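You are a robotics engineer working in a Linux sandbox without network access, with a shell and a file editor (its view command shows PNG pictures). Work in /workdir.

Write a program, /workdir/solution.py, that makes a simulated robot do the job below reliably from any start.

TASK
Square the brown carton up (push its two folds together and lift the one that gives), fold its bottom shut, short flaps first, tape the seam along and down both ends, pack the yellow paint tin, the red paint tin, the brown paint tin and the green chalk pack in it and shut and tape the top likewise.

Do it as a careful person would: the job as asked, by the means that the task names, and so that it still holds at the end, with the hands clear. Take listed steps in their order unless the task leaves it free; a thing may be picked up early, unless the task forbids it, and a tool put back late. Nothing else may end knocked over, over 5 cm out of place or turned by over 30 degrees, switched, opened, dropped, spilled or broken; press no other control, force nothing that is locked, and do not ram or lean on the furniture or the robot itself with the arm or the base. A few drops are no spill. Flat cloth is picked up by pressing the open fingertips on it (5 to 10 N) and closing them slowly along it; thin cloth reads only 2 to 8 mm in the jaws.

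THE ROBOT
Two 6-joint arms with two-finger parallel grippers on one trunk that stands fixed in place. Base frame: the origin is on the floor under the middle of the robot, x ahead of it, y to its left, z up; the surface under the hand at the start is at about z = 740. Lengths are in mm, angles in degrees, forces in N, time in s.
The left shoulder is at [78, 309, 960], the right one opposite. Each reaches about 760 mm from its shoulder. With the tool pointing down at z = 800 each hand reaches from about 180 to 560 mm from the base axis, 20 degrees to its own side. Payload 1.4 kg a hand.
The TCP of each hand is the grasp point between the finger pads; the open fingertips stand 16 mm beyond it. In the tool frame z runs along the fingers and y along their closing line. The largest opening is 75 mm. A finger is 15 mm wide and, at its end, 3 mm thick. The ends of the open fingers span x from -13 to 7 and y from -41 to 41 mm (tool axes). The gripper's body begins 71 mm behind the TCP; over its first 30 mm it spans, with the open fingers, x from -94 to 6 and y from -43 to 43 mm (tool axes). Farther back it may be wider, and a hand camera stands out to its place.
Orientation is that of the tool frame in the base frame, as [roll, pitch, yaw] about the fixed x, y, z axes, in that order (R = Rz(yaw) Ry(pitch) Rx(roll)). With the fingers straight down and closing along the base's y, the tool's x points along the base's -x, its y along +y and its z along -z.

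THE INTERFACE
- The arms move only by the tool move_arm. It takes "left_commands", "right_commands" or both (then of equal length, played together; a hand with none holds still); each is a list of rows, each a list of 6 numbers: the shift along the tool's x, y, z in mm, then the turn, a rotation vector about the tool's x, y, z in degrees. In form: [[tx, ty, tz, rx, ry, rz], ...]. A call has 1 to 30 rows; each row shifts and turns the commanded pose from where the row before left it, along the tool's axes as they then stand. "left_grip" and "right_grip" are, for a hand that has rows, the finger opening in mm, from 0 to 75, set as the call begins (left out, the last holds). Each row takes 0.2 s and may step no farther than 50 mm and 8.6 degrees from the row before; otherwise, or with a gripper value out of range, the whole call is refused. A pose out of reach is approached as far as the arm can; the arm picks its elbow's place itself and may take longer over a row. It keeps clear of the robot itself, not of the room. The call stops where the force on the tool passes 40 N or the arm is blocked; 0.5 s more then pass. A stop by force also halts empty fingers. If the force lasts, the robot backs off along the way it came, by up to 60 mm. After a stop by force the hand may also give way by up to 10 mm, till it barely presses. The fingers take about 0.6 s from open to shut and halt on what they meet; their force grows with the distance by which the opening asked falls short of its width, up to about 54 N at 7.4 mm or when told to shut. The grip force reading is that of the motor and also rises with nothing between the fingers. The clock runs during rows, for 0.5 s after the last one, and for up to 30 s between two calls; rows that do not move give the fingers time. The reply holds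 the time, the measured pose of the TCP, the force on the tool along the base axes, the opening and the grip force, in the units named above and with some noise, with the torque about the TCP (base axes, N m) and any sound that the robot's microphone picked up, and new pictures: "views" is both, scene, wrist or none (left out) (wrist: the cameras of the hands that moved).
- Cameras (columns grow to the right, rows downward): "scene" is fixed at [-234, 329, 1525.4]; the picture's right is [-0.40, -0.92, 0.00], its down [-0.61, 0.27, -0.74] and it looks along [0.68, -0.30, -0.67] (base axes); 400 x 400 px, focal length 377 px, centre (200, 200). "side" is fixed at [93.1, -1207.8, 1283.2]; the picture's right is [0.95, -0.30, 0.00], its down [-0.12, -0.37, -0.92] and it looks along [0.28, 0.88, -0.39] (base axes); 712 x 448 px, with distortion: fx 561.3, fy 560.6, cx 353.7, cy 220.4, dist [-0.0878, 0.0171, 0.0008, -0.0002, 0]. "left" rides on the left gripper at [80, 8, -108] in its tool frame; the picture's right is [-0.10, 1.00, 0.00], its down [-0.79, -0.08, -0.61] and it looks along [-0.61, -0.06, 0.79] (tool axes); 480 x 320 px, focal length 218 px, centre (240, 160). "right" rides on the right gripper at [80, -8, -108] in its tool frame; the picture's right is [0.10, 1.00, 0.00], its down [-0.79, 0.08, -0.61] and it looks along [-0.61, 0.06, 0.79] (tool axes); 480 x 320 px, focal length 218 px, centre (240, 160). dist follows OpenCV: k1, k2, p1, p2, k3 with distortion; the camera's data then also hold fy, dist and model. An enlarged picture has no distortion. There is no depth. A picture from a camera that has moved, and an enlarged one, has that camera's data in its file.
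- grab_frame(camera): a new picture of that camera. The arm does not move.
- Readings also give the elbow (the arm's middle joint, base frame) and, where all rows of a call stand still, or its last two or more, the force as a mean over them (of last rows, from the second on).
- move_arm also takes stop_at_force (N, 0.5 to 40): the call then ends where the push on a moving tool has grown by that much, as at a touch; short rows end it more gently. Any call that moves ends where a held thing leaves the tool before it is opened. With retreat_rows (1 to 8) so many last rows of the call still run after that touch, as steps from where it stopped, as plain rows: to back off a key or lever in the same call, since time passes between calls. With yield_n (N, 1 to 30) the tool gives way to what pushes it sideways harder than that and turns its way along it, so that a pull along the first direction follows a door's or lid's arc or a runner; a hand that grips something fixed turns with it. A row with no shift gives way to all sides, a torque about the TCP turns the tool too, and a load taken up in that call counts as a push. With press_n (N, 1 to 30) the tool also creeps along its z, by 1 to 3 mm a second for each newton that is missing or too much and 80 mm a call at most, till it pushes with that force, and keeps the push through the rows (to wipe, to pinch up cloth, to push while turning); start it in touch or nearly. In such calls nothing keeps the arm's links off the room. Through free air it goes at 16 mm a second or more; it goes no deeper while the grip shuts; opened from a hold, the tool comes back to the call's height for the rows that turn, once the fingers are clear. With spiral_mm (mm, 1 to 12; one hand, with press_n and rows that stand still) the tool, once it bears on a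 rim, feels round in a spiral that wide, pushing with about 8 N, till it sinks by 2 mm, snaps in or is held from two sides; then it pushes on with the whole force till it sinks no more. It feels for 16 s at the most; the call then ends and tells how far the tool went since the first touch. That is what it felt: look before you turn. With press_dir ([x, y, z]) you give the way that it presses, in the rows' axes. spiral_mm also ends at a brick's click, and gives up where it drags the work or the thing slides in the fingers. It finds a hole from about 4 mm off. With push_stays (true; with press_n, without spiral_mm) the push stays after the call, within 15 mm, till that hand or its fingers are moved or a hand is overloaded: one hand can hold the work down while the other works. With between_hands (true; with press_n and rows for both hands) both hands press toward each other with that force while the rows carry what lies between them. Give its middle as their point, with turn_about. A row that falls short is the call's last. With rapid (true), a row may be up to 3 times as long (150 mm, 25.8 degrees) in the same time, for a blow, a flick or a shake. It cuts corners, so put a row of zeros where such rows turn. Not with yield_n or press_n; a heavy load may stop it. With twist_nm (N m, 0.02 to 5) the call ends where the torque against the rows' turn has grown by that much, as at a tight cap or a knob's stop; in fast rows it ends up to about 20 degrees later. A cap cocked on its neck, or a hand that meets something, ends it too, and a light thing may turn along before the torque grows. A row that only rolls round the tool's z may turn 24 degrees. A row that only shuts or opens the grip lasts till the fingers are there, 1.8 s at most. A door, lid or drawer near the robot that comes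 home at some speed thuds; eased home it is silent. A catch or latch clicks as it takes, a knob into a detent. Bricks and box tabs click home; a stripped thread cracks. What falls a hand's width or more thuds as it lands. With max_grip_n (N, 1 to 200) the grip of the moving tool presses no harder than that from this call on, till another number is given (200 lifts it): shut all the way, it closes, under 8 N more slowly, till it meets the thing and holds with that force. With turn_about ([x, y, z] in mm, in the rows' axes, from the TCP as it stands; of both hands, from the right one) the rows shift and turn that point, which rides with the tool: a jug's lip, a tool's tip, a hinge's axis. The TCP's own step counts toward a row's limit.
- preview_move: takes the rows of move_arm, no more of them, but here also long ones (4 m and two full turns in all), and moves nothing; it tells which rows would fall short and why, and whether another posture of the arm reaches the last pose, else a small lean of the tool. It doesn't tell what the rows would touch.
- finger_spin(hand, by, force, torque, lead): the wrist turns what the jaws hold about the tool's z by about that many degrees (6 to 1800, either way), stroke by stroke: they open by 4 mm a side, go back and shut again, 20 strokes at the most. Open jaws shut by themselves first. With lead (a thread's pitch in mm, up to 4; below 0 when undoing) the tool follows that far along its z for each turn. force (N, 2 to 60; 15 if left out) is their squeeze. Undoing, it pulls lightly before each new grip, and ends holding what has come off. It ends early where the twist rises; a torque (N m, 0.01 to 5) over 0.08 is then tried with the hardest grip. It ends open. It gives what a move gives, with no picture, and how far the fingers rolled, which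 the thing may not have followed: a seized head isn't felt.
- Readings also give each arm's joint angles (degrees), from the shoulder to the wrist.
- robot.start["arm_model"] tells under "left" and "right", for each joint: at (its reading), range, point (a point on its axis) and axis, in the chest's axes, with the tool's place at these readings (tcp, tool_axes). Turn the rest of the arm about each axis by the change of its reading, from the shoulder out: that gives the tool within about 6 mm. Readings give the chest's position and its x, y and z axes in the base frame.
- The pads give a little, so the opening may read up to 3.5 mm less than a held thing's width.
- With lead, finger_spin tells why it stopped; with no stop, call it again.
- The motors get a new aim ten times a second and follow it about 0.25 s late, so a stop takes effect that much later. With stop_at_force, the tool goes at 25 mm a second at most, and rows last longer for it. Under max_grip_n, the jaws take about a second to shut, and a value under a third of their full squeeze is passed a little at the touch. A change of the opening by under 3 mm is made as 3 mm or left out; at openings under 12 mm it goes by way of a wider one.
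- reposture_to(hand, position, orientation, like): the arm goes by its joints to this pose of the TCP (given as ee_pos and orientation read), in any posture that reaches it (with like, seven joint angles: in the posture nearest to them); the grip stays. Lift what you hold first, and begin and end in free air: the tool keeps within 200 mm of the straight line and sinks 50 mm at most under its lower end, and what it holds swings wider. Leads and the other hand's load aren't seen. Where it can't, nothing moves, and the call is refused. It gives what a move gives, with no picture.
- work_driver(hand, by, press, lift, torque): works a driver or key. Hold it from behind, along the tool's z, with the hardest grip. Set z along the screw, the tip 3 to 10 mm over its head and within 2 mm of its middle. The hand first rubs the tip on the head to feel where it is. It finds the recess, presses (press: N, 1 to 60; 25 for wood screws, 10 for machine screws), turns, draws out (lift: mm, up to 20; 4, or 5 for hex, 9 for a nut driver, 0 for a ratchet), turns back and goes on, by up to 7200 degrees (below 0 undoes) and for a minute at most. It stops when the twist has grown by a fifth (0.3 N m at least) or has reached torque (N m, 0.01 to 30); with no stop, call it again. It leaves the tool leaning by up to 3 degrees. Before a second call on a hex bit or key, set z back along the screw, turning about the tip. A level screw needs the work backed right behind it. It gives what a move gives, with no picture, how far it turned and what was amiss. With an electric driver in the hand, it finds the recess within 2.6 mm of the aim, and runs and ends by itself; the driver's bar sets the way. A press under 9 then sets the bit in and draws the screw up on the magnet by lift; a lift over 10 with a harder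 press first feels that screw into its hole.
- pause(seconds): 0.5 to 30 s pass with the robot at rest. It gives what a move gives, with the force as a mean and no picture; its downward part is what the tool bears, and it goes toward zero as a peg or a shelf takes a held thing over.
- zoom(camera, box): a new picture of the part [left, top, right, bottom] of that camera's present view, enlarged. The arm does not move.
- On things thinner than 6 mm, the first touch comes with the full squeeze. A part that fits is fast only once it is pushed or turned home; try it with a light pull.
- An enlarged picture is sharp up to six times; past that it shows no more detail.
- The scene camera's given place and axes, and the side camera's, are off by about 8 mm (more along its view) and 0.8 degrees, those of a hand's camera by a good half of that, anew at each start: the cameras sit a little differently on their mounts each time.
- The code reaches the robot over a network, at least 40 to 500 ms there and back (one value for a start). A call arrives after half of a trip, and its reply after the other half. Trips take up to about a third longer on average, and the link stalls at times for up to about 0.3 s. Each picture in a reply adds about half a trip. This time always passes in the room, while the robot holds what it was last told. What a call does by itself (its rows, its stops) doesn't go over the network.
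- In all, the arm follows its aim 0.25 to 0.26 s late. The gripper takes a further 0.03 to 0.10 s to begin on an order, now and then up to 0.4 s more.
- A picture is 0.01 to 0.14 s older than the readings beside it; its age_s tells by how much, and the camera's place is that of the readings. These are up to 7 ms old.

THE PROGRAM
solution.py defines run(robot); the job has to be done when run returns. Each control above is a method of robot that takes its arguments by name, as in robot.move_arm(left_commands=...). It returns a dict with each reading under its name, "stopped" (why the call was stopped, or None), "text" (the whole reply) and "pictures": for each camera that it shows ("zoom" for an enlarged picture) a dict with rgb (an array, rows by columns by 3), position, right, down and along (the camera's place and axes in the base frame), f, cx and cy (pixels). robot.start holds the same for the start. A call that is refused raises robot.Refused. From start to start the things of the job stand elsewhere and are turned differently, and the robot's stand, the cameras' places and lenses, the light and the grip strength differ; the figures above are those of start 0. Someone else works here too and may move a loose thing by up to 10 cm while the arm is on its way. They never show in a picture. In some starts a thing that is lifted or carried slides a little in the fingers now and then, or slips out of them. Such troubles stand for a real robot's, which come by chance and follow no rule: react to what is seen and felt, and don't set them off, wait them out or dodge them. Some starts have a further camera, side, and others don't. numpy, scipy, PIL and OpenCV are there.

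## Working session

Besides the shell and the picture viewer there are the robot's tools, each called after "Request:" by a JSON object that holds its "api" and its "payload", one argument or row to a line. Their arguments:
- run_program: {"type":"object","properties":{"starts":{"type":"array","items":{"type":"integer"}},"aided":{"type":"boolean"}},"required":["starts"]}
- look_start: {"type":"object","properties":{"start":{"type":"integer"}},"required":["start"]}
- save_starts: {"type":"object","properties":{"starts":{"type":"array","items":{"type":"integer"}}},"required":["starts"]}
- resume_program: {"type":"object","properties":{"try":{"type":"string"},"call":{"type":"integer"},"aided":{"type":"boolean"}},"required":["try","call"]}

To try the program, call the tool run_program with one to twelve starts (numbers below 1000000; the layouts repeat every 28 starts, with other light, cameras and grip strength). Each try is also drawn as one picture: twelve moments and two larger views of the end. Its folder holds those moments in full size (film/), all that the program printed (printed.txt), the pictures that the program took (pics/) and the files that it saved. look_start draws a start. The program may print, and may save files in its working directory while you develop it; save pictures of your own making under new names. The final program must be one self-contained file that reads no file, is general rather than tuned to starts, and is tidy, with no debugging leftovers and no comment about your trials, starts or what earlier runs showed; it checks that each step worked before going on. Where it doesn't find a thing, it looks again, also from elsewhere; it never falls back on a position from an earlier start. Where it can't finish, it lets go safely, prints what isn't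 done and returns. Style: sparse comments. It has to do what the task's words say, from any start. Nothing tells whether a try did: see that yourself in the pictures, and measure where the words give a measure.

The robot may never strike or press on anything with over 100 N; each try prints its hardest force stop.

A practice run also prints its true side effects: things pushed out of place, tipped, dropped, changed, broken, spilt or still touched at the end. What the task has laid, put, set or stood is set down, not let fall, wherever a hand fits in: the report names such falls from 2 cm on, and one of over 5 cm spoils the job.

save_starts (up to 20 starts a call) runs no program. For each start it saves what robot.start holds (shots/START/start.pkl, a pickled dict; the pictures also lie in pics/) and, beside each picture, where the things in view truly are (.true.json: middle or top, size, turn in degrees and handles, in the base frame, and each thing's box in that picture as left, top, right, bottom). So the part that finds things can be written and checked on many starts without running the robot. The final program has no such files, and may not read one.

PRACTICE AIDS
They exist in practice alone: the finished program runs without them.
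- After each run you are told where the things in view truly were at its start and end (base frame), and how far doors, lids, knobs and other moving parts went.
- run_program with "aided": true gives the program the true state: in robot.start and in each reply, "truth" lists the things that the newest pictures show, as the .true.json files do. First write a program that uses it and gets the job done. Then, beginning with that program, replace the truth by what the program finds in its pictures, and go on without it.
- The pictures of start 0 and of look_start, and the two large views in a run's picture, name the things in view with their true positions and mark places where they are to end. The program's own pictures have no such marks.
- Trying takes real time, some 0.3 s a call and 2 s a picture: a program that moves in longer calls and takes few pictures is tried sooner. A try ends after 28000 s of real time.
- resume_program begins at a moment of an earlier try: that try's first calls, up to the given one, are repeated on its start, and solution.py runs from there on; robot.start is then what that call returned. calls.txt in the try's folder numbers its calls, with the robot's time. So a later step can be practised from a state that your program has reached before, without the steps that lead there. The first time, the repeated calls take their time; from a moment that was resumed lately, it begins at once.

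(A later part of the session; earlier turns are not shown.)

View /workdir/scratch/a.png

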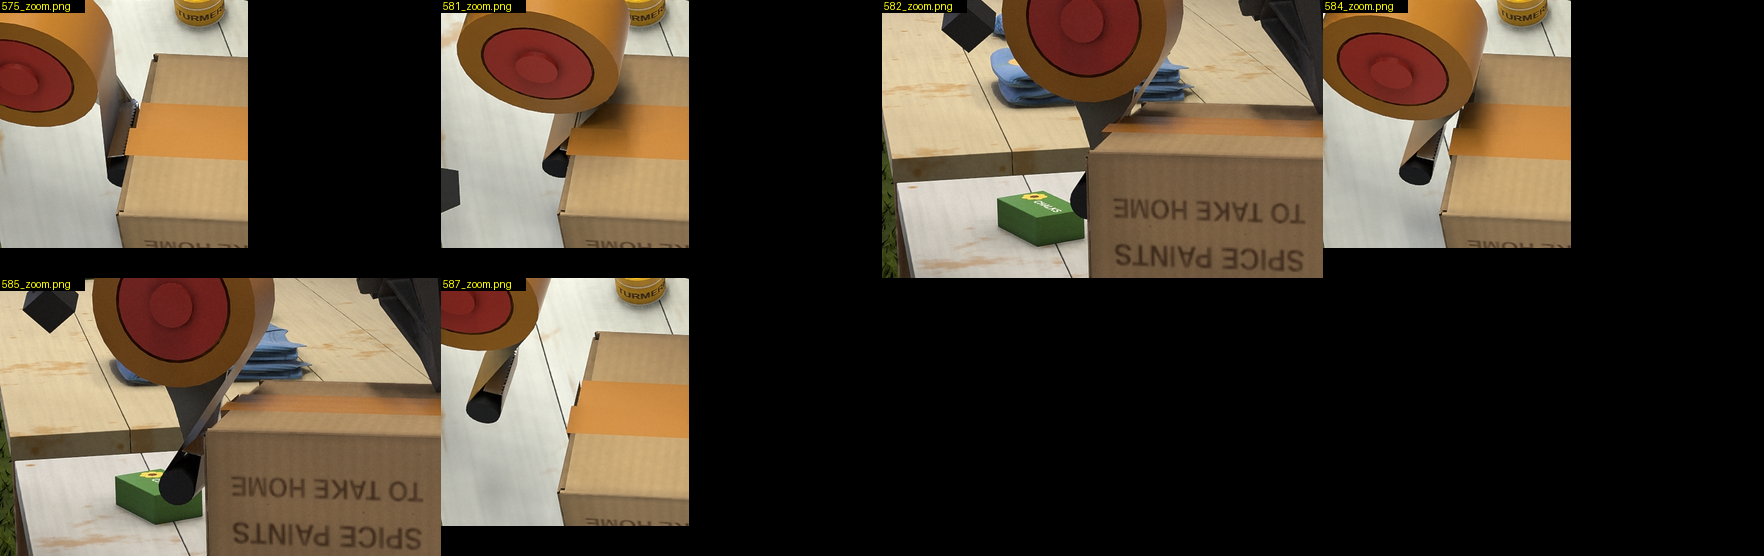

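```bash
cd /workdir; ls; ls src dev tools scratch | head -120; wc -l src/* dev/lib*.py dev/dev.py
```

```text
__pycache__
dev
pics
runs
scratch
shots
solution.py
src
start0
tools
dev:
dev.py
e1.py
e10.py
e11.py
e12.py
e13.py
e14.py
e15.py
e2.py
e3.py
e4.py
e5.py
e6.py
e7.py
e8.py
e9.py
f1.py
f10.py
f11.py
f2.py
f3.py
f4.py
f5.py
f6.py
f7.py
f8.py
f9.py
g1.py
g2.py
g3.py
g4.py
g5.py
g6.py
kin.py
lib0.py
lib1.py
lib2.py
lib3.py

scratch:
a.png
b.png
c.png
k1.py
k2.py
k3.py
k4.py
k5.py
k6.py
t.py

src:
10_base.py

tools:
b.sh
calfit.py
calfit2.py
geo.py
mont.py
tops.py
ut.py
v.sh
  359 src/10_base.py
   60 dev/lib0.py
   56 dev/lib1.py
  101 dev/lib2.py
   48 dev/lib3.py
   77 dev/dev.py
  701 total
```

```bash
cd /workdir; cat src/10_base.py
```

```text
import cv2
import numpy as np
from scipy.ndimage import map_coordinates
from scipy.optimize import least_squares, minimize
from scipy.spatial.transform import Rotation

TABLE = 740.0
SIDE = {'left': 1, 'right': -1}
LIMITS = np.array([[-148, 173], [-88, 118], [37, 175], [-88, 88], [2, 178], [-118, 118]], float)
STIFFNESS = np.array([80, 80, 80, 10.5, 10.5, 10])
DOWN = np.diag([-1.0, 1.0, -1.0])
TIP = np.array([0.0, 0.0, 16.0])
UP = np.array([0.0, 0.0, 1.0])


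class Trouble(Exception):
    pass


def V(*a):
    return np.array(a, float)


def unit(v):
    return v / np.linalg.norm(v, axis=-1, keepdims=True)


def sin(a):
    return np.sin(np.radians(a))


def cos(a):
    return np.cos(np.radians(a))


def atan(y, x):
    return np.degrees(np.arctan2(y, x))


def wrap(a, period=360):
    return (a + period / 2) % period - period / 2


def Rx(a):
    return np.array([[1, 0, 0], [0, cos(a), -sin(a)], [0, sin(a), cos(a)]])


def Ry(a):
    return np.array([[cos(a), 0, sin(a)], [0, 1, 0], [-sin(a), 0, cos(a)]])


def Rz(a):
    return np.array([[cos(a), -sin(a), 0], [sin(a), cos(a), 0], [0, 0, 1]])


def turn(vector):
    return cv2.Rodrigues(np.radians(np.array(vector, float)))[0]


def rotvec(R):
    return Rotation.from_matrix(R).as_rotvec(degrees=True)


class Pose:
    """A frame, with the force (N) and moment (N m) that a hand is to exert there."""

    def __init__(self, p, R=np.eye(3), wrench=np.zeros(6)):
        self.p, self.R, self.wrench = np.array(p, float), R, wrench

    def __matmul__(self, other):
        return Pose(self.p + self.R @ other.p, self.R @ other.R)

    def __call__(self, *point):
        return np.asarray(point[0] if len(point) == 1 else point, float) @ self.R.T + self.p

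    def inverse(self):
        return Pose(-self.R.T @ self.p, self.R.T)

    def moved(self, *by):
        return Pose(self.p + (by[0] if len(by) == 1 else V(*by)), self.R, self.wrench)

    def pushing(self, force, at=TIP):
        force = np.asarray(force, float)
        return Pose(self.p, self.R, self.wrench + np.r_[force, np.cross(self.R @ at / 1000, force)])

    def toward(self, other, t):
        return Pose(self.p + t * (other.p - self.p), turn(t * rotvec(other.R @ self.R.T)) @ self.R,
                    self.wrench + t * (other.wrench - self.wrench))


def place(point, R, at=TIP):
    return Pose(point - R @ np.asarray(at, float), R)


# ---------------------------------------------------------------- arms

def chain(side, q):
    s = SIDE[side]
    base = V(60, 300 * s, 960)
    R = Rz(-s * q[0])
    points, axes = [base, base + 20 * R[:, 0]], [-s * UP] + [R[:, 1]] * 3
    for angle, link in zip(q[1:4], ((0, 0, 264), (-60, 0, 245), (0, 0, 74))):
        R = R @ Ry(angle)
        points.append(points[-1] + R @ link)
    axes.append(-s * R[:, 0])
    R = R @ Rx(-s * (q[4] - 90)) @ Rz(-s * q[5])
    points.append(points[-1])
    axes.append(-s * R[:, 2])
    return Pose(points[-1] + R @ (44, 0, 166.3), R), np.array(points), np.array(axes)


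def fk(side, q):
    return chain(side, q)[0]


def ik(side, pose):
    s = SIDE[side]
    wrist = pose(-44, 0, -166.3) - V(60, 300 * s, 960)
    bearing = atan(wrist[1], wrist[0])
    M = Rz(-bearing) @ pose.R
    yaw = -np.degrees(np.arcsin(np.clip(M[1, 2], -1, 1)))
    pitch = wrap(atan(M[0, 2], M[2, 2]) - 120) + 120
    N = Rx(-yaw) @ Ry(-pitch) @ M
    x, y = np.hypot(*wrist[:2]) - 20 - 74 * sin(pitch), wrist[2] - 74 * cos(pitch)
    upper, fore = 264, np.hypot(60, 245)
    c = (x * x + y * y - upper ** 2 - fore ** 2) / (2 * upper * fore)
    bend = np.degrees(np.arccos(np.clip(c, -1, 1)))
    shoulder = atan(x, y) - atan(fore * sin(bend), upper + fore * cos(bend))
    elbow = bend + 13.76 - 200 * max(0, c - 1)
    return V(-s * bearing, shoulder, elbow, pitch - shoulder - elbow, 90 - s * yaw, -s * atan(N[1, 0], N[0, 0]))


def torques(side, q, wrench):
    tool, points, axes = chain(side, q)
    return (axes * (np.cross((tool.p - points) / 1000, wrench[:3]) + wrench[3:])).sum(1)


def slack(q):
    return float(np.minimum(q - LIMITS[:, 0], LIMITS[:, 1] - q).min())


FINGER = np.array([[0, 2, 11, 6], [-2, 3, -2, 8], [-7, 5, -18, 12], [-12, 8, -38, 18], [-45, 4, -42, 14],
                   [-75, 4, -52, 13], [-92, 4, -58, 9]], float)
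PALM = np.array([[x, y, -76, 22] for x in (-14, -44, -74) for y in (-23, 23)] +
                [[-44, 0, z, 33] for z in (-110, -140, -170)] +
                [[25, 0, -100, 12], [55, 0, -106, 12], [87, 0, -115, 28]], float)


def hand_balls(width):
    finger, palm = FINGER + (0, width / 2, 0, 0), PALM * (1, 1 + width / 110, 1, 1)
    return np.vstack([finger, finger * (1, -1, 1, 1), palm])


def balls(side, q, hand):
    """The hand and the arm as rows of centre and radius."""
    tool, p, axes = chain(side, q)
    out = SIDE[side] * axes[4]
    arm = [p[4] + 50 * out, p[4] + 85 * out, (p[3] + p[4]) / 2 + 60 * out, p[3]]
    arm += [p[2] + k * (p[3] - p[2]) for k in (0, 0.25, 0.5, 0.75)]
    return np.c_[np.vstack([tool(hand[:, :3]), arm]), np.r_[hand[:, 3], 35, 35, 30, 45, 60, 55, 50, 45]]


class Block:
    def __init__(self, pose, *half):
        self.pose, self.half = pose, V(*half)

    def gap(self, balls):
        d = np.abs((balls[:, :3] - self.pose.p) @ self.pose.R) - self.half
        return (np.linalg.norm(np.maximum(d, 0), axis=1) + np.minimum(d.max(1), 0) - balls[:, 3]).min()


def gap_between(a, b):
    return (np.linalg.norm(a[:, None, :3] - b[None, :, :3], axis=2) - a[:, None, 3] - b[None, :, 3]).min()


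def find_way(start, goal, gap, room=25):
    """Joint postures from start to goal that keep clear, by two random trees grown toward each other."""
    ends = [(q, min(gap(q) - 3, room)) for q in (start, goal)]

    def free(a, b):
        n = int(np.abs(b - a).max() / 2.5) + 1
        for k in np.random.default_rng(n).permutation(n):
            q = a + (b - a) * (k + 1) / n
            if gap(q) < min([room] + [g + max(0, np.abs(q - e).max() - 8) for e, g in ends]):
                return False
        return True

    if free(start, goal):
        return [goal]
    rng = np.random.default_rng(0)
    trees = [[[start]], [[goal]]]
    for i in range(1500):
        own, other = trees[i % 2], trees[1 - i % 2]
        aim = np.clip(start + (goal - start) * rng.random() + rng.normal(0, 15 + i / 20, 6), *(LIMITS + (4, -4)).T)
        near = min(own, key=lambda way: np.linalg.norm(way[-1] - aim))
        q = near[-1] + (aim - near[-1]) * min(1, 35 / np.linalg.norm(aim - near[-1]))
        if not free(near[-1], q):
            continue
        own.append(near + [q])
        link = min(other, key=lambda way: np.linalg.norm(way[-1] - q))
        if free(q, link[-1]):
            rest = (own[-1] + link[::-1])[::1 - 2 * (i % 2)]
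            way = [start]
            while len(rest) > 1:
                rest = rest[next(k for k in range(len(rest) - 1, 0, -1) if k == 1 or free(rest[0], rest[k])):]
                way.append(rest[0])
            return way[1:]
    raise Trouble('no clear way for the arm')


class Arm:
    def __init__(self, side, reply):
        self.side = side
        self.offset, self.base, self.tool = np.zeros(6), np.zeros(3), np.zeros(3)
        self.friction = V(0.5, 0.55, 0.5, 0.3, 0.3, 0.3)
        self.load, self.held = None, np.zeros((0, 4))
        self.read(reply)
        self.reset()

    def read(self, reply):
        h = self.side
        R = Rotation.from_euler('xyz', reply[h + '_orientation'], degrees=True).as_matrix()
        self.reading = Pose(reply[h + '_ee_pos'], R)
        self.q = ik(h, self.reading)
        self.force = np.array(reply.get(h + '_mean force', reply[h + '_contact_force']), float)
        self.width = reply[h + '_gripper_width']

    def reset(self):
        self.command, self.aim = self.reading, self.pose
        self.q_aim, self.heading, self.bias = self.q, np.zeros(6), np.zeros(6)

    def true(self, q):
        pose = fk(self.side, q + self.offset)
        return Pose(pose(self.tool) + self.base, pose.R)

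    @property
    def pose(self):
        return self.true(self.q)

    def joints(self, pose):
        return ik(self.side, Pose(pose(-self.tool) - self.base, pose.R)) - self.offset

    def steer(self, pose):
        """The command that makes the soft joints rest at this pose under its wrench, their load and friction."""
        if self.load:
            pose = pose.pushing(self.load[0] * UP, self.load[1])
        q = self.joints(pose)
        self.worst = min(getattr(self, 'worst', (99,)), (slack(q), *q.round()))  #DEV
        if slack(q) < -15:
            raise Trouble('out of reach')
        q = np.clip(q, *LIMITS.T)
        self.heading = np.clip(self.heading + (q - self.q_aim) / 0.3, -1, 1)
        self.bias = self.bias * np.exp(-np.abs(q - self.q_aim).max() / 30)
        self.q_aim = q
        q = q + self.bias + self.heading * self.friction + np.degrees(torques(self.side, q, pose.wrench) / STIFFNESS)
        return fk(self.side, np.clip(q, *LIMITS.T))

    def trim(self):
        error = self.q_aim - self.q
        wrong = np.abs(error) > 0.06
        self.heading = np.where(wrong & (self.heading * np.sign(error) < 0.6), 0.6 * np.sign(error), self.heading)
        self.bias = np.clip(self.bias + wrong * error, -2.5, 2.5)

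    def row(self, command):
        step = self.command.inverse() @ command
        self.command = command
        return np.r_[step.p, rotvec(step.R)]


class Body:
    def __init__(self, robot):
        self.robot, self.reply = robot, robot.start
        self.arms = {h: Arm(h, robot.start) for h in SIDE}
        self.left, self.right = self.arms['left'], self.arms['right']
        self.blocks = {}

    def take(self, reply):
        self.reply = reply
        for arm in self.arms.values():
            arm.read(reply)
        return reply

    def move(self, left=None, right=None, step=30.0, swing=6.0, rest=0, **options):
        """Leads the hands through their poses in step. Returns False if the call was stopped."""
        ways = {h: list(w) if isinstance(w, (list, tuple)) else [w]
                for h, w in (('left', left), ('right', right)) if w is not None}
        for h in SIDE:
            if h + '_grip' in options:
                ways.setdefault(h, [self.arms[h].aim])
        commands = {h: [] for h in ways}
        for i in range(max(map(len, ways.values()))):
            legs = {h: (self.arms[h].aim, w[min(i, len(w) - 1)]) for h, w in ways.items()}
            n = int(np.ceil(max(max(np.linalg.norm(b.p - a.p) / step, np.linalg.norm(rotvec(b.R @ a.R.T)) / swing,
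                                    np.linalg.norm((b.wrench - a.wrench)[:3]) / 3, 1) for a, b in legs.values())))
            for h, (a, b) in legs.items():
                commands[h] += [self.arms[h].steer(a.toward(b, k / n)) for k in range(1, n + 1)]
                self.arms[h].aim = b
        return self.send(commands, rest, **options)

    def gap(self, side, width=None, ignore=()):
        """How far a posture keeps from the table, the things and the other arm."""
        arm, other = self.arms[side], self.arms['left' if side == 'right' else 'right']
        hand = np.vstack([hand_balls(arm.width if width is None else width), arm.held])
        shift = np.r_[arm.base, 0]
        others = balls(other.side, other.q + other.offset, np.vstack([hand_balls(other.width), other.held]))
        blocks = [block for name, block in self.blocks.items() if name not in ignore]

        def gap(q):
            own = balls(side, q + arm.offset, hand) + shift
            found = [(own[:, 2] - own[:, 3]).min() - TABLE] + [block.gap(own) for block in blocks]
            return min(found + ([] if 'arm' in ignore else [gap_between(own, others) - 10]))
        return gap

    def travel(self, side, pose, grip=None, ignore=(), **options):
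        arm = self.arms[side]
        goal = np.clip(arm.joints(pose), *LIMITS.T)
        way = [arm.q_aim] + find_way(arm.q_aim, goal, self.gap(side, max(arm.width, grip or 0), ignore))
        poses = []
        for a, b in zip(way, way[1:]):
            n = int(max(np.abs(b - a).max() / 7, np.linalg.norm(arm.true(b).p - arm.true(a).p) / 40)) + 1
            poses += [arm.true(a + (b - a) * k / n) for k in range(1, n + 1)]
        if grip is not None:
            options[side + '_grip'] = grip
        return self.move(**{side: poses}, step=48, swing=8.3, **options)

    def settle(self, *hands, within=0.7):
        """Takes out what the joints fall short of their aim in free air."""
        for _ in range(5):
            arms = [a for a in map(self.arms.get, hands) if np.linalg.norm(a.pose.p - a.aim.p) > within]
            if not arms:
                break
            for arm in arms:
                arm.trim()
            self.move(**{arm.side: arm.aim for arm in arms})

    def send(self, commands, rest=0, **options):
        rows = {h: [] for h in commands}
        for poses in zip(*commands.values()):
            starts = [self.arms[h].command for h in commands]
            n = int(np.ceil(max(max(np.linalg.norm(b.p - a.p) / 49, np.linalg.norm(rotvec(b.R @ a.R.T)) / 8.4, 1)
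                                for a, b in zip(starts, poses))))
            for h, a, b in zip(commands, starts, poses):
                rows[h] += [self.arms[h].row(a.toward(b, k / n)).tolist() for k in range(1, n + 1)]
        for h in rows:
            rows[h] += [[0.0] * 6] * rest
        count = len(next(iter(rows.values())))
        views = options.pop('views', None)
        for i in range(0, count, 30):
            if views and i + 30 >= count:
                options['views'] = views
            reply = self.take(self.robot.move_arm(**{h + '_commands': r[i:i + 30] for h, r in rows.items()}, **options))
            short = [text for key, text in reply.items() if 'out of reach' in key]
            if short: print('SHORT', self.robot.n, short)  #DEV
            if reply['stopped'] or any('other arm' in text for text in short):
                print('STOP', reply['stopped'])  #DEV
                for h in rows:
                    self.arms[h].reset()
                return False
        return True
```

```bash
cd /workdir; cat dev/dev.py dev/lib2.py dev/lib3.py; cat tools/b.sh tools/v.sh
```

```text
import pickle, os, copy
np.set_printoptions(precision=1, suppress=True, linewidth=200)
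CAL6={'right':dict(offset=V(-0.34,0.21,0.34,1.38,-0.88,1.85),tool=V(2.5,-1,0),base=V(12.29,-2.78,-2.29)),
      'left':dict(offset=V(-0.4,-0.81,1.12,-1.98,0.08,-2.24),tool=V(6,1,-1),base=V(-5.69,1.11,0.51))}
class Counter:
    def __init__(s,robot,n=0): s._r=robot; s.n=n; s.start=robot.start; s.Refused=robot.Refused
    def __getattr__(s,k):
        f=getattr(s._r,k)
        def g(**kw):
            r=f(**kw); s.n+=1; return r
        return g
def dump(o):
    if isinstance(o,Pose): return ('POSE',o.p,o.R,o.wrench)
    if isinstance(o,dict): return {k:dump(v) for k,v in o.items()}
    return o
def undump(o):
    if isinstance(o,tuple) and len(o)==4 and isinstance(o[0],str) and o[0]=='POSE': return Pose(*o[1:])
    if isinstance(o,dict): return {k:undump(v) for k,v in o.items()}
    return o
class Dev(Body):
    def __init__(s,robot,state=None,cal=CAL6):
        super().__init__(Counter(robot,state[1] if state else 0)); s.states={}; s.keep={}; s.jlog=[]; s.top=911.5
        for h,a in s.arms.items(): a.__dict__.update(cal[h]); a.reset()
        if state:
            s.states={k:v for k,v in pickle.load(open(f'/workdir/runs/{state[0]}/states.pkl','rb')).items() if k<=state[1]}
            st=undump(s.states[max(s.states)]); s.keep=st['keep']
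            for h,a in s.arms.items(): a.__dict__.update(st[h])
    def send(s,commands,rest=0,say=False,tr=False,**o):
        ok=super().send(commands,rest,**o)
        s.states[s.robot.n]=dump(dict(keep=dict(s.keep),**{h:dict(a.__dict__) for h,a in s.arms.items()})); pickle.dump(s.states,open('states.pkl','wb'))
        for h in commands:
            a=s.arms[h]; w=a.__dict__.pop('worst',(99,))
            if w[0]<1: print('  LIMIT',s.robot.n,h,V(*w))
            s.jlog.append((h,a.q-a.q_aim,a.heading,a.aim.wrench))
            if say: print(' ',s.robot.n,h[0],'p',a.pose.p,'err',a.pose.p-a.aim.p,'rot',rotvec(a.pose.R@a.aim.R.T),'F',a.force,'w',a.width)
        g=gap_between(*[balls(h,a.q,np.vstack([hand_balls(a.width),a.held])) for h,a in s.arms.items()])
        if g<15: print('  NEAR',s.robot.n,round(g))
        for l in s.reply['text'].split('\n'):
            if 'heard' in l and l!='heard: rip': print('  ',s.robot.n,l)
        pickle.dump(s.jlog,open('jlog.pkl','wb'))
        if tr: s.truth()
        return ok
    def truth(s,cams=('side',),say=True):
        s.th=getattr(s,'th',{}); o={}; s.fresh=set()
        for c in cams:
            for t in s.robot.grab_frame(camera=c).get('truth',[]):
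                n=t['name'].replace('brown carton ',''); s.th[n]=t; s.fresh.add(n)
                if 'now' in t:
                    if n in('left wall','right wall'): o['th']=f"th={t['now']:.0f}"
                    elif 'flap' in n and abs(t['now'])>2.5: o[n]=''.join(w[0] for w in n.replace('back','k').split()[:2])+f"={t['now']:.0f}"
                elif n in('inside','red tape gun'): pass
                elif n in('brown carton',): o[n]=f"{n[:5]}{[int(x) for x in t.get('centre',t.get('top'))]}y{t['yaw']:.0f}t{t.get('tilt','')}"
                elif 'tin' not in n and 'chalk' not in n and 'leaflet' not in n: o[n]=str(t)
        if say: print('  T',s.robot.n,*sorted(o.values()))
        return s.th
    def carton(s,say=False):
        t=s.truth(('side','scene'),say); g=lambda n: V(*t[n]['centre'])
        s.blocks.update({n:Block(Pose(x['centre'],Rz(x['yaw'])),*V(*x['size'])/2) for n,x in t.items() if 'tin' in n or 'chalk' in n or 'gun' in n})
        F=s.fresh; f=g('brown carton')
        if 'left wall' in F and 'right wall' in F: c=(g('right wall')+g('left wall'))/2; u=unit(g('right wall')-g('left wall')); n=unit(c-f)
        elif 'back wall' in F: c=(g('back wall')+f)/2; n=unit(g('back wall')-f); u=unit(g('right wall')-c) if 'right wall' in F else unit(c-g('left wall'))
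        else:
            k='right wall' if 'right wall' in F else 'left wall'; u=Rz(t['brown carton']['yaw'])[:,0]; d=g(k)-f; u=u*np.sign(d@u)*(1 if k[0]=='r' else -1); n=unit(d-u*(d@u)); c=f+n*71.7
        n=unit(n-u*(n@u))
        return Pose(c,np.c_[u,np.cross(n,u),n])
    def zoom(s,cam,P,half):
        pic=s.robot.start['pictures'].get(cam) or pickle.load(open('/workdir/shots/6/start.pkl','rb'))['pictures'][cam]
        d=P-pic['position']; z=d@pic['along']; u=V(pic['cx']+pic['f']*(d@pic['right'])/z,pic['cy']+pic['f']*(d@pic['down'])/z)
        H,W=pic['rgb'].shape[:2]; hy=half*pic['f']/z; hx=hy*W/H
        return s.robot.zoom(camera=cam,box=[int(max(0,u[0]-hx)),int(max(0,u[1]-hy)),int(min(W,u[0]+hx)),int(min(H,u[1]+hy))])
def upper(b,say=True):
    B=b.carton(say); s=np.sign(B.R[2,1]); yaw=atan(B.R[1,0],B.R[0,0]); yaw=wrap(yaw+70,180)-70
    W=Pose(B(0,s*50.5,0),Rz(yaw)); 
    if say: print('  W',W.p,round(yaw,1),'tilt',round(float(np.degrees(np.arccos(min(1,abs(B.R[2,1]))))),1))
    return W
def hand(heading,tilt): return Rz(heading)@Ry(-tilt)@DOWN
def pinch(s,along,beta,flip,bend=0,depth=54):
    d=V(0,-s*sin(bend),cos(bend)); y=V(0,cos(bend),s*sin(bend))*flip; t=V(1,0,0)
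    z=-(d*cos(beta)+t*sin(beta))
    return Pose(V(along,s*71.7,0)+d*depth,np.c_[np.cross(y,z),y,z])
def yawof(W): return atan(W.R[1,0],W.R[0,0])
def hold(b,side,W,s=-1,beta=45):
    k=SIDE[side]; G=pinch(s,-50*k,-beta*k,k); g=W@G
    b.travel(side,g@Pose((0,0,-65)),60); b.move(**{side:g},step=15); b.move(**{side:[g]*3,side+'_grip':0},say=1)
    return G
def letgo(b,side):
    g=b.arms[side].aim
    b.move(**{side:[g]*2,side+'_grip':40}); b.move(**{side:g@Pose((0,0,-70))})


def fold_short(b,side,G,e,a0=0,deep=168):
    s=-SIDE[side]; other='left' if side=='right' else 'right'; arm,holder=b.arms[side],b.arms[other]
    held=holder.aim; W0=held@G.inverse(); yaw=yawof(W0); W0=Pose((*W0.p[:2],b.top),Rz(yaw)); PT=V(-3,0,16)
    def box(): return W0.moved(*(holder.pose.p-held.p)[:2],0)
    nrm=lambda a: W0.R@V(s*cos(a),0,sin(a))
    rot=lambda a: hand(yaw+90+s*np.interp(a,[0,60],[78,88]),np.interp(a,[0,90,130,165],[35,30,20,5]))
    off=lambda a: nrm(a)*(3.5+10*abs(nrm(a)@rot(a)[:,0]))
    def tip(a,out=0,F=0):
        r=np.interp(a,[0,90,140],[58,54,50])
        p=V(s*100,e,-3.5)+V(-s*sin(a),0,cos(a))*r
        return place(box()(p)+off(a)+nrm(a)*out,rot(a),PT).pushing(-F*nrm(a))
    b.travel(side,tip(a0,30),0); b.settle(side)
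    a=a0; F=2.5; hist=[]
    for i in range(20):
        g=min(a+20,deep)
        b.move(**{side:tip(g,0,F),other:held.pushing(F*nrm(g)*V(1,1,0),V(0,0,0))},step=12)
        p=box().inverse()(arm.pose(PT)-off(g))-V(s*100,0,-3.5); a=wrap(atan(-s*p[0],p[2])-90)+90
        lag=(arm.pose(PT)-arm.aim(PT))@nrm(g); print('   g %.0f a %.0f r %.0f F %.1f lag %.1f'%(g,a,np.hypot(p[0],p[2]),F,lag),box().p-W0.p,end=''); b.truth()
        F=np.clip(F+0.2*lag,0,12)
        hist.append(a)
        if a>deep-4 or (a>150 and F>6 and a-hist[-2]<3) or (F>11 and a-hist[-3]<3): break
    b.zoom('side',W0.p,250)
    b.move(**{side:[tip(a) for a in (150,135,120,100,85)]+[tip(85).moved(0,0,90)],other:held},step=15); upper(b); b.zoom('side',W0.p,250)

def held_at(b,side,s=-1):
    W=upper(b); c=V(*b.th['brown carton' if s<0 else 'back wall']['centre']); W=Pose((*(c-s*W.R[:,1]*71.7)[:2],b.top),W.R); b.blocks['box']=Block(W.moved(0,0,-50),108,80,122)
    return W.inverse()@b.arms[side].pose
def fold_long(b,W,a0=0,deep=88):
    yaw=yawof(W); PT=V(-3,0,16); S={'left':1,'right':-1}
    nrm=lambda s,a: W.R@V(0,s*cos(a),sin(a))
    def tip(h,a,out=0,F=0):
        s=S[h]; r=np.interp(a,[0,90],[56,46])
        p=V(-s*np.interp(a,[30,80],[0,15]),s*70,0)+V(0,-s*sin(a),cos(a))*r
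        return place(W(p)+nrm(s,a)*(8+out),hand(yaw+90-s*80,np.interp(a,[0,60],[50,55])),PT).pushing(-F*nrm(s,a))
    for h in S: b.travel(h,tip(h,a0,30),0)
    b.settle(*S)
    a=a0; F=0; hist=[]
    for i in range(20):
        g=min(a+12,deep)
        b.move(**{h:tip(h,g,0,F) for h in S},step=12); A=[]; L=[]
        for h,s in S.items():
            arm=b.arms[h]; p=W.inverse()(arm.pose(PT)-8*nrm(s,g))-V(0,s*70,0); A.append(max(0,atan(-s*p[1],p[2]))); L.append((arm.pose(PT)-arm.aim(PT))@nrm(s,g))
        a=np.mean(A); print('   g %.0f F %.1f'%(g,F),V(*A),V(*L),end=''); b.truth()
        F=np.clip(F+0.2*np.mean(L),0,14); hist.append(a)
        if i%3==2: b.zoom('side',W.p,250)
        if a>deep-4 or (F>12 and a-hist[-3]<3): break
    b.zoom('scene',W.p,200); b.zoom('side',W.p,250)
    b.move(**{h:[tip(h,a) for a in (70,55,45)]+[tip(h,45,20).moved(0,0,40)] for h in S},step=12); upper(b); b.zoom('side',W.p,250)
def block(b,W): b.blocks['box']=Block(W.moved(0,0,-50),108,80,122)
PT=V(-3,0,16)
def hinge(W,name):
    yaw,d,z={'front':(0,70,0),'right':(90,100,-3.5),'back':(180,70,0),'left':(270,100,-3.5)}[name]
    return W@Pose((0,0,z),Rz(yaw))@Pose((0,-d,0))
def push_flap(b,side,H,e,rot,a0,deep,F=2.5,hold=None,r=(58,54,50)):
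    arm=b.arms[side]; holder=b.arms.get(hold); held=holder.aim if hold else None; p0=holder.pose.p if hold else None
    now=lambda: H.moved(*(holder.pose.p-p0)[:2],0) if hold else H
    nrm=lambda a: H.R@V(0,-cos(a),sin(a))
    off=lambda a: nrm(a)*(3.5+10*abs(nrm(a)@rot(a)[:,0])+3*abs(nrm(a)@rot(a)[:,1]))
    def tip(a,out=0,F=0):
        rr=np.interp(a,[0,90,140],r)
        return place(now()(e,rr*sin(a),rr*cos(a))+off(a)+nrm(a)*out,rot(a),PT).pushing(-F*nrm(a))
    b.travel(side,tip(a0,30),0,ignore=('box',) if a0>20 else ()); b.settle(side)
    a=a0; hist=[]
    for i in range(20):
        g=min(a+20,deep)
        b.move(**{side:tip(g,0,F)},**({hold:held.pushing(F*nrm(g)*V(1,1,0),V(0,0,0))} if hold else {}),step=12)
        p=now().inverse()(arm.pose(PT)-off(g)); a=wrap(atan(p[1],p[2])-90)+90
        lag=(arm.pose(PT)-arm.aim(PT))@nrm(g); print('   g %.0f a %.0f r %.0f F %.1f lag %.1f'%(g,a,np.hypot(p[1],p[2]),F,lag),now().p-H.p,end=''); b.truth()
        F=np.clip(F+0.2*lag,0,12); hist.append(a)
        if a>deep-4 or (F>9 and i>2 and a-hist[-2]<3): break
    return tip
def roll_flap(b,W,s,beta=-65,deep=78,along=-80,a0=0,N=3,grip=True):
    G=lambda a: W@pinch(s,along,beta,1,a)
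    def P(a):
        g=G(a); k=min(1,max(0,a)/25); h=W(along,s*71.7,0)
        g=g.pushing(-N*UP*min(1,a/10+.3),g.R.T@(h-g.p)); g.wrench=g.wrench+np.r_[0,0,0,W.R[:,0]*s*0.28*k]; return g
    if grip:
        b.travel('left',G(a0)@Pose((0,0,-50)),45); b.move(left=G(a0),step=15); b.move(left=[G(a0)]*3,left_grip=0,say=1,tr=1)
    for lo,hi in ((a0,30),(30,55),(55,deep)):
        b.move(left=[P(a) for a in np.linspace(lo,hi,7)[1:]],step=10,swing=4,say=1); upper(b)
    b.zoom('side',W.p,250)
    b.move(left=[P(a) for a in (70,60,50)]+[G(42)],step=10,swing=4)
    b.move(left=[b.left.aim]*2,left_grip=20); b.move(left=b.left.aim@Pose((0,0,-50)),tr=1); b.zoom('side',W.p,250)
def carry(b,W,W2,s=1):
    G=pinch(s,-30,-45,1); g=W@G
    b.travel('left',g@Pose((0,0,-65)),60); b.move(left=g,step=15); b.move(left=[g]*3,left_grip=0,say=1)
    b.move(left=[g.moved(0,0,20),(W2@G).moved(0,0,20),W2@G],step=15,swing=4); letgo(b,'left')
ROLLER=V(105,-62,0); COM=V(-10,-10,0)
NAT=Pose((-85,-23,0),Ry(-25)@DOWN); REV=Pose((-82,-23,0),Ry(-15)@Rz(180)@DOWN)
def gun_truth(b):
    t=b.truth(('right','side'),False).get('red tape gun'); print('  gun',t and (t['centre'],t['yaw'],t['tilt']))
    if t: R=Rz(t['yaw']); return Pose(V(*t['centre'][:2],769)+R@V(36,8.5,0),R)
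def take_gun(b,G,grasp):
    g=G@grasp; a=b.right
    b.travel('right',g.moved(0,0,70),55,ignore=('red tape gun',)); b.move(right=g,step=15); b.settle('right'); b.move(right=[g]*4,right_grip=0,say=1)
    gi=grasp.inverse(); a.load=(4.7,gi(COM)); a.held=np.c_[gi(GUN[:,:3]),GUN[:,3]]
    if not b.move(right=g.moved(0,0,50),step=15,say=1):
        a.load=None; a.held=np.zeros((0,4)); b.move(right=[g.moved(0,0,70)]*2,right_grip=55); take_gun(b,gun_truth(b),grasp)
def put_gun(b,G,grasp):
    g=G@grasp; a=b.right
    b.move(right=g.moved(0,0,8),step=15); b.settle('right'); b.move(right=g,step=4); a.load=None; a.held=np.zeros((0,4)); b.move(right=g,say=1)
    b.move(right=[g]*3,right_grip=55); b.move(right=g.moved(0,0,70))
def gunpose(W,u,z,lean,n=0):
    R=W.R@Ry(-lean)@np.array([[0,1,0],[0,0,-1],[-1,0,0.]])
    return place(W(u,n,z),R,ROLLER)
def press(b,W,u=-65,tilt=35,N=12):
    P=lambda z,F=0: place(W(u,0,z),hand(yawof(W),tilt),V(5,0,16)).pushing(-F*UP)
    b.travel('left',P(80),75); b.settle('left'); b.move(left=P(42,3),step=10,say=1,tr=1)
    b.move(left=P(25,9),step=5,say=1,tr=1,left_grip=60); b.move(left=P(12,11),step=5,say=1,tr=1,left_grip=45); b.move(left=P(3,N),step=4,say=1,tr=1)
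    return P

GUN=np.array([[28*cos(a),28*sin(a),0,32] for a in range(0,360,60)]+[[g,-23,0,20] for g in (-70,-100,-130,-160,-178)]+[[105,-62,0,26],[70,-45,0,26]],float)
class Roller:
    def __init__(s,b,W):
        s.b,s.W=b,W; s.shift,s.bias=b.keep.get('roller',(np.zeros(3),np.zeros(3)))
    def pose(s,p,a,lean,F):
        nrm=V(-sin(a),0,cos(a)); p=V(p[0],0,p[1])+s.shift+s.bias-nrm*F*1.0
        return (gunpose(s.W,p[0],p[2],lean,p[1])@REV).pushing(-F*(s.W.R@nrm),REV.inverse()(ROLLER))
    def at(s): return (s.W.inverse()@s.b.right.pose@REV.inverse())(ROLLER)
    def step(s,p,a,lean,F,learn=True,left=None):
        b=s.b; b.keep['roller']=(s.shift,s.bias); nrm=V(-sin(a),0,cos(a))
        b.move(right=s.pose(p,a,lean,F),left=left,step=6,swing=3)
        e=s.at()+nrm*F*1.0-V(p[0],0,p[1])-s.shift
        print('    %d'%b.robot.n,V(*p),'l %.0f F %.1f e'%(lean,F),e,'shift',s.shift,'bias',s.bias,b.reply.get('heard',''))
        if np.abs(e).max()>25: raise Trouble('roller')
        if learn:
            s.shift=s.shift+nrm*(e@nrm)*(F>3); s.bias=s.bias-0.6*e; s.bias=s.bias-nrm*(s.bias@nrm)
        b.keep['roller']=(s.shift,s.bias); return e
    def corner(s,k,angles,lean,F=1.5):
        P=[s.pose((k*97-17.5*sin(a),-3.5+17.5*cos(a)),a,lean,F) for a in angles]
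        s.b.move(right=P,step=4,swing=3); print('    corner',s.at()-s.shift)
def carry(b,W,W2,s=1,a=0,along=-30,beta=-45,lift=15):
    G=pinch(s,along,beta,1,a); g=W@G
    b.travel('left',g@Pose((0,0,-65)),50); b.move(left=g,step=15); b.move(left=[g]*3,left_grip=0,say=1)
    b.move(left=[g.moved(0,0,lift),(W2@G).moved(0,0,lift),W2@G],step=15,swing=4); letgo(b,'left')
#!/bin/bash
cd /workdir; cat src/10_base.py dev/dev.py "$@" > solution.py; python3 -m py_compile solution.py
#!/bin/bash
# v.sh cols scale pattern... : montage from the newest run (or $D)
cd /workdir; rm -f scratch/a.png; D=${D:-$(ls -dt runs/*/|head -1)}; c=$1; s=$2; shift 2; F=(); for p in "$@"; do F+=($(eval ls $D/pics/$p.png)); done
python3 tools/mont.py scratch/a.png $c $s "${F[@]}"
```

```bash
cd /workdir; cat dev/g5.py; echo ------; cat dev/g6.py; echo -----; cat dev/f6.py; echo -----; cat dev/f11.py; ls runs | tail -5
```

```text
def run(robot):
    b=Dev(robot,('060_start6',498))
    W=Pose((431,-91,911.5),Rz(-26.8))
    r=Roller(b,W); r.corner(-1,range(0,91,15),58)
    for i in range(5):
        if r.step((-115.5,-13),90,58,1.5)[2]<2.5: break
    Z=lambda: b.zoom('scene',W(-100,0,-20),90)
    Z()
    for z in (-13,-23,-34,-45,-55): r.step((-115.5,z),90,58,6.5)
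    b.truth(); Z()
    for l in (52,46,40,34,28): r.step((-115.5,-55),90,l,5,False)
    Z(); b.zoom('side',W(-100,0,-20),90)
    b.move(right=r.pose((-135,-55),90,28,0),step=5); print(b.reply.get('heard')); Z();b.zoom('side',W(-100,0,-20),90)
    b.move(right=r.pose((-160,0),90,28,0),step=5); print(b.reply.get('heard')); Z()
------
def run(robot):
    b=Dev(robot,('058_start6',483)); W=Pose((432,-89,911.5),Rz(-27.6))
    P=lambda z,F=0: place(W(-72,0,z),hand(yawof(W),35),V(5,0,16)).pushing(-F*UP)
    for nm,rows in (('up',[[0,0,-10,0,0,0]]*6),('back',[[10,0,-5,0,0,0]]*6),('side',[[0,10,-3,0,0,0]]*6)):
        print(nm,b.robot.preview_move(left_commands=rows)['text'])
    b.move(left=[P(4,0),P(30),P(30)@Pose((0,0,-120))]); print(b.reply['text']); print(b.reply.keys())
    L=balls('left',b.left.q,hand_balls(45)); R=balls('right',b.right.q,hand_balls(22))
    D=np.linalg.norm(L[:,None,:3]-R[None,:,:3],axis=2)-L[:,None,3]-R[None,:,3]; i,j=np.unravel_index(D.argmin(),D.shape); print(D.min(),i,j,len(L))
    b.robot.grab_frame(camera='scene'); b.robot.grab_frame(camera='side')
-----
def run(robot):
    b=Dev(robot)
    C=Pose((420,-60,TABLE),Rz(-90)); U=C.R
    ci=lambda p: C.inverse()(p)
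    EDGE=V(0,3,16)
    def L(u,z,F=0,N=0,lean=30): return place(C(u,0,z),Rx(-lean)@DOWN).pushing(U@V(F,0,-N))
    def R(u,z,F=0,N=0,lean=30): return place(C(u,0,z),Rx(lean)@DOWN,EDGE).pushing(U@V(-F,0,-N))
    b.move(L(-112,100),R(255,100),left_grip=0,right_grip=0)
    b.move([L(-112,12),L(-106,2,0,8)],[R(252,12),R(252,0,0,4)],step=15)
    zt=ci(b.right.pose(EDGE))[2]-3
    b.move(right=[R(252,zt+11.5),R(244,zt+11.5)],step=6); b.settle('right')
    b.move(right=R(234,zt+11.5,4),step=3,say=1)
    b.move(L(-106,2,21,8),R(234,zt+11.5,21),say=1)
    u0=ci(b.right.pose(EDGE))[0]+7; z0=zt+11.5-5
    print('u0',u0)
    def arc(th,scale=1,out=0):
        H=np.interp(th,[0,12,25,40,60,95,105,120,145],[21,21,14,9,6,4.5,3.2,2,1])*scale
        N=np.interp(th,[0,12,25,40,60,95,105,120,145],[0,1.8,2.6,2.7,2.8,3.5,6,6,4.5])*scale
        return R(u0-140+140*cos(th)-H/3+out,z0+140*sin(th),H,N)
    cur=2
    for th in (12,40,70,95,105,120,135,145):
        ths=np.linspace(cur,th,int((th-cur)/4)+2)[1:]; cur=th
        if th==120: b.move([L(-130,10,lean=50),L(-200,60,lean=45),L(-250,160,lean=30)],tr=1)
        b.move([L(-106,2,np.interp(t,[12,40,95,105],[21,9,4,0]),np.interp(t,[12,60],[8,3]),np.interp(t,[40,100],[30,48])) for t in ths] if th<=105 else None,[arc(t) for t in ths],step=12,say=1)
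        b.truth(); print('   fold',ci(b.right.pose(EDGE)))
        if th in (70,120,145): b.zoom('side',b.right.pose.p,150)
    b.move(right=[arc(t,max(0,(t-100)/45),max(0,100-t)) for t in range(140,74,-5)],tr=1)
    b.move(right=b.right.aim.moved(0,-40,60),tr=1)
-----
def grasp(along,beta,bend,depth=54):
    n,t=V(0,0,1),V(1,0,0); d=V(0,-1,0)*cos(bend)+n*sin(bend); y=n*cos(bend)+V(0,1,0)*sin(bend)
    z=-(d*cos(beta)+t*sin(beta))
    return Pose(n*71.7+V(0,-50.5,0)+d*depth+t*along,np.c_[np.cross(y,z),y,z])
def run(robot):
    b=Dev(robot,('025_start6',35))
    B=b.carton(); B=Pose(B.p+B.R@V(0,0,0),Rz(atan(B.R[1,0],B.R[0,0]))); b.blocks['box']=Block(B,104,122,74)
    G=lambda bend: grasp(-50,-45,bend)
    g=B@G(28); g=g.moved(0,0,-22)
    b.travel('left',g@Pose((0,0,-55)),70,say=1)
    b.move(left=g,step=12,say=1,tr=1); b.zoom('scene',g.p,200)
    b.move(left=[g.moved(0,0,10)]*3,left_grip=0,say=1,tr=1); b.zoom('scene',g.p,200)
    def at(ph):
        z=740+73.5*cos(ph)+121.5*sin(ph)+np.interp(ph,[0,20,90],[0,20,30])
        return Pose((np.interp(ph,[0,90],[B.p[0],430]),np.interp(ph,[0,90],[B.p[1],-110]),z),Rz(np.interp(ph,[0,90],[-91,-65]))@Rx(-ph)),np.interp(ph,[0,30,90],[25,8,7])
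    for p0,p1 in ((0,30),(30,60),(60,90)):
        W=[at(p) for p in np.linspace(p0,p1,7)[1:]]
        b.move([w@G(m) for w,m in W],say=1); c=b.carton(True); w=W[-1][0]; print(c.p-w.p,rotvec(w.R.T@c.R))
    w=w.moved(0,0,-30)
    b.move([w@G(7),w@G(0)],step=8,swing=3,say=1); c=b.carton(True); print(c.p-w.p,rotvec(w.R.T@c.R))
    b.move(left=[w@G(0)]*2,left_grip=40); b.move(left=w@G(0)@Pose((0,0,-60)),say=1);  c=b.carton(True); print(c.p-w.p,rotvec(w.R.T@c.R))
057_start6
058_start6
059_start6
060_start6
061_start6
```

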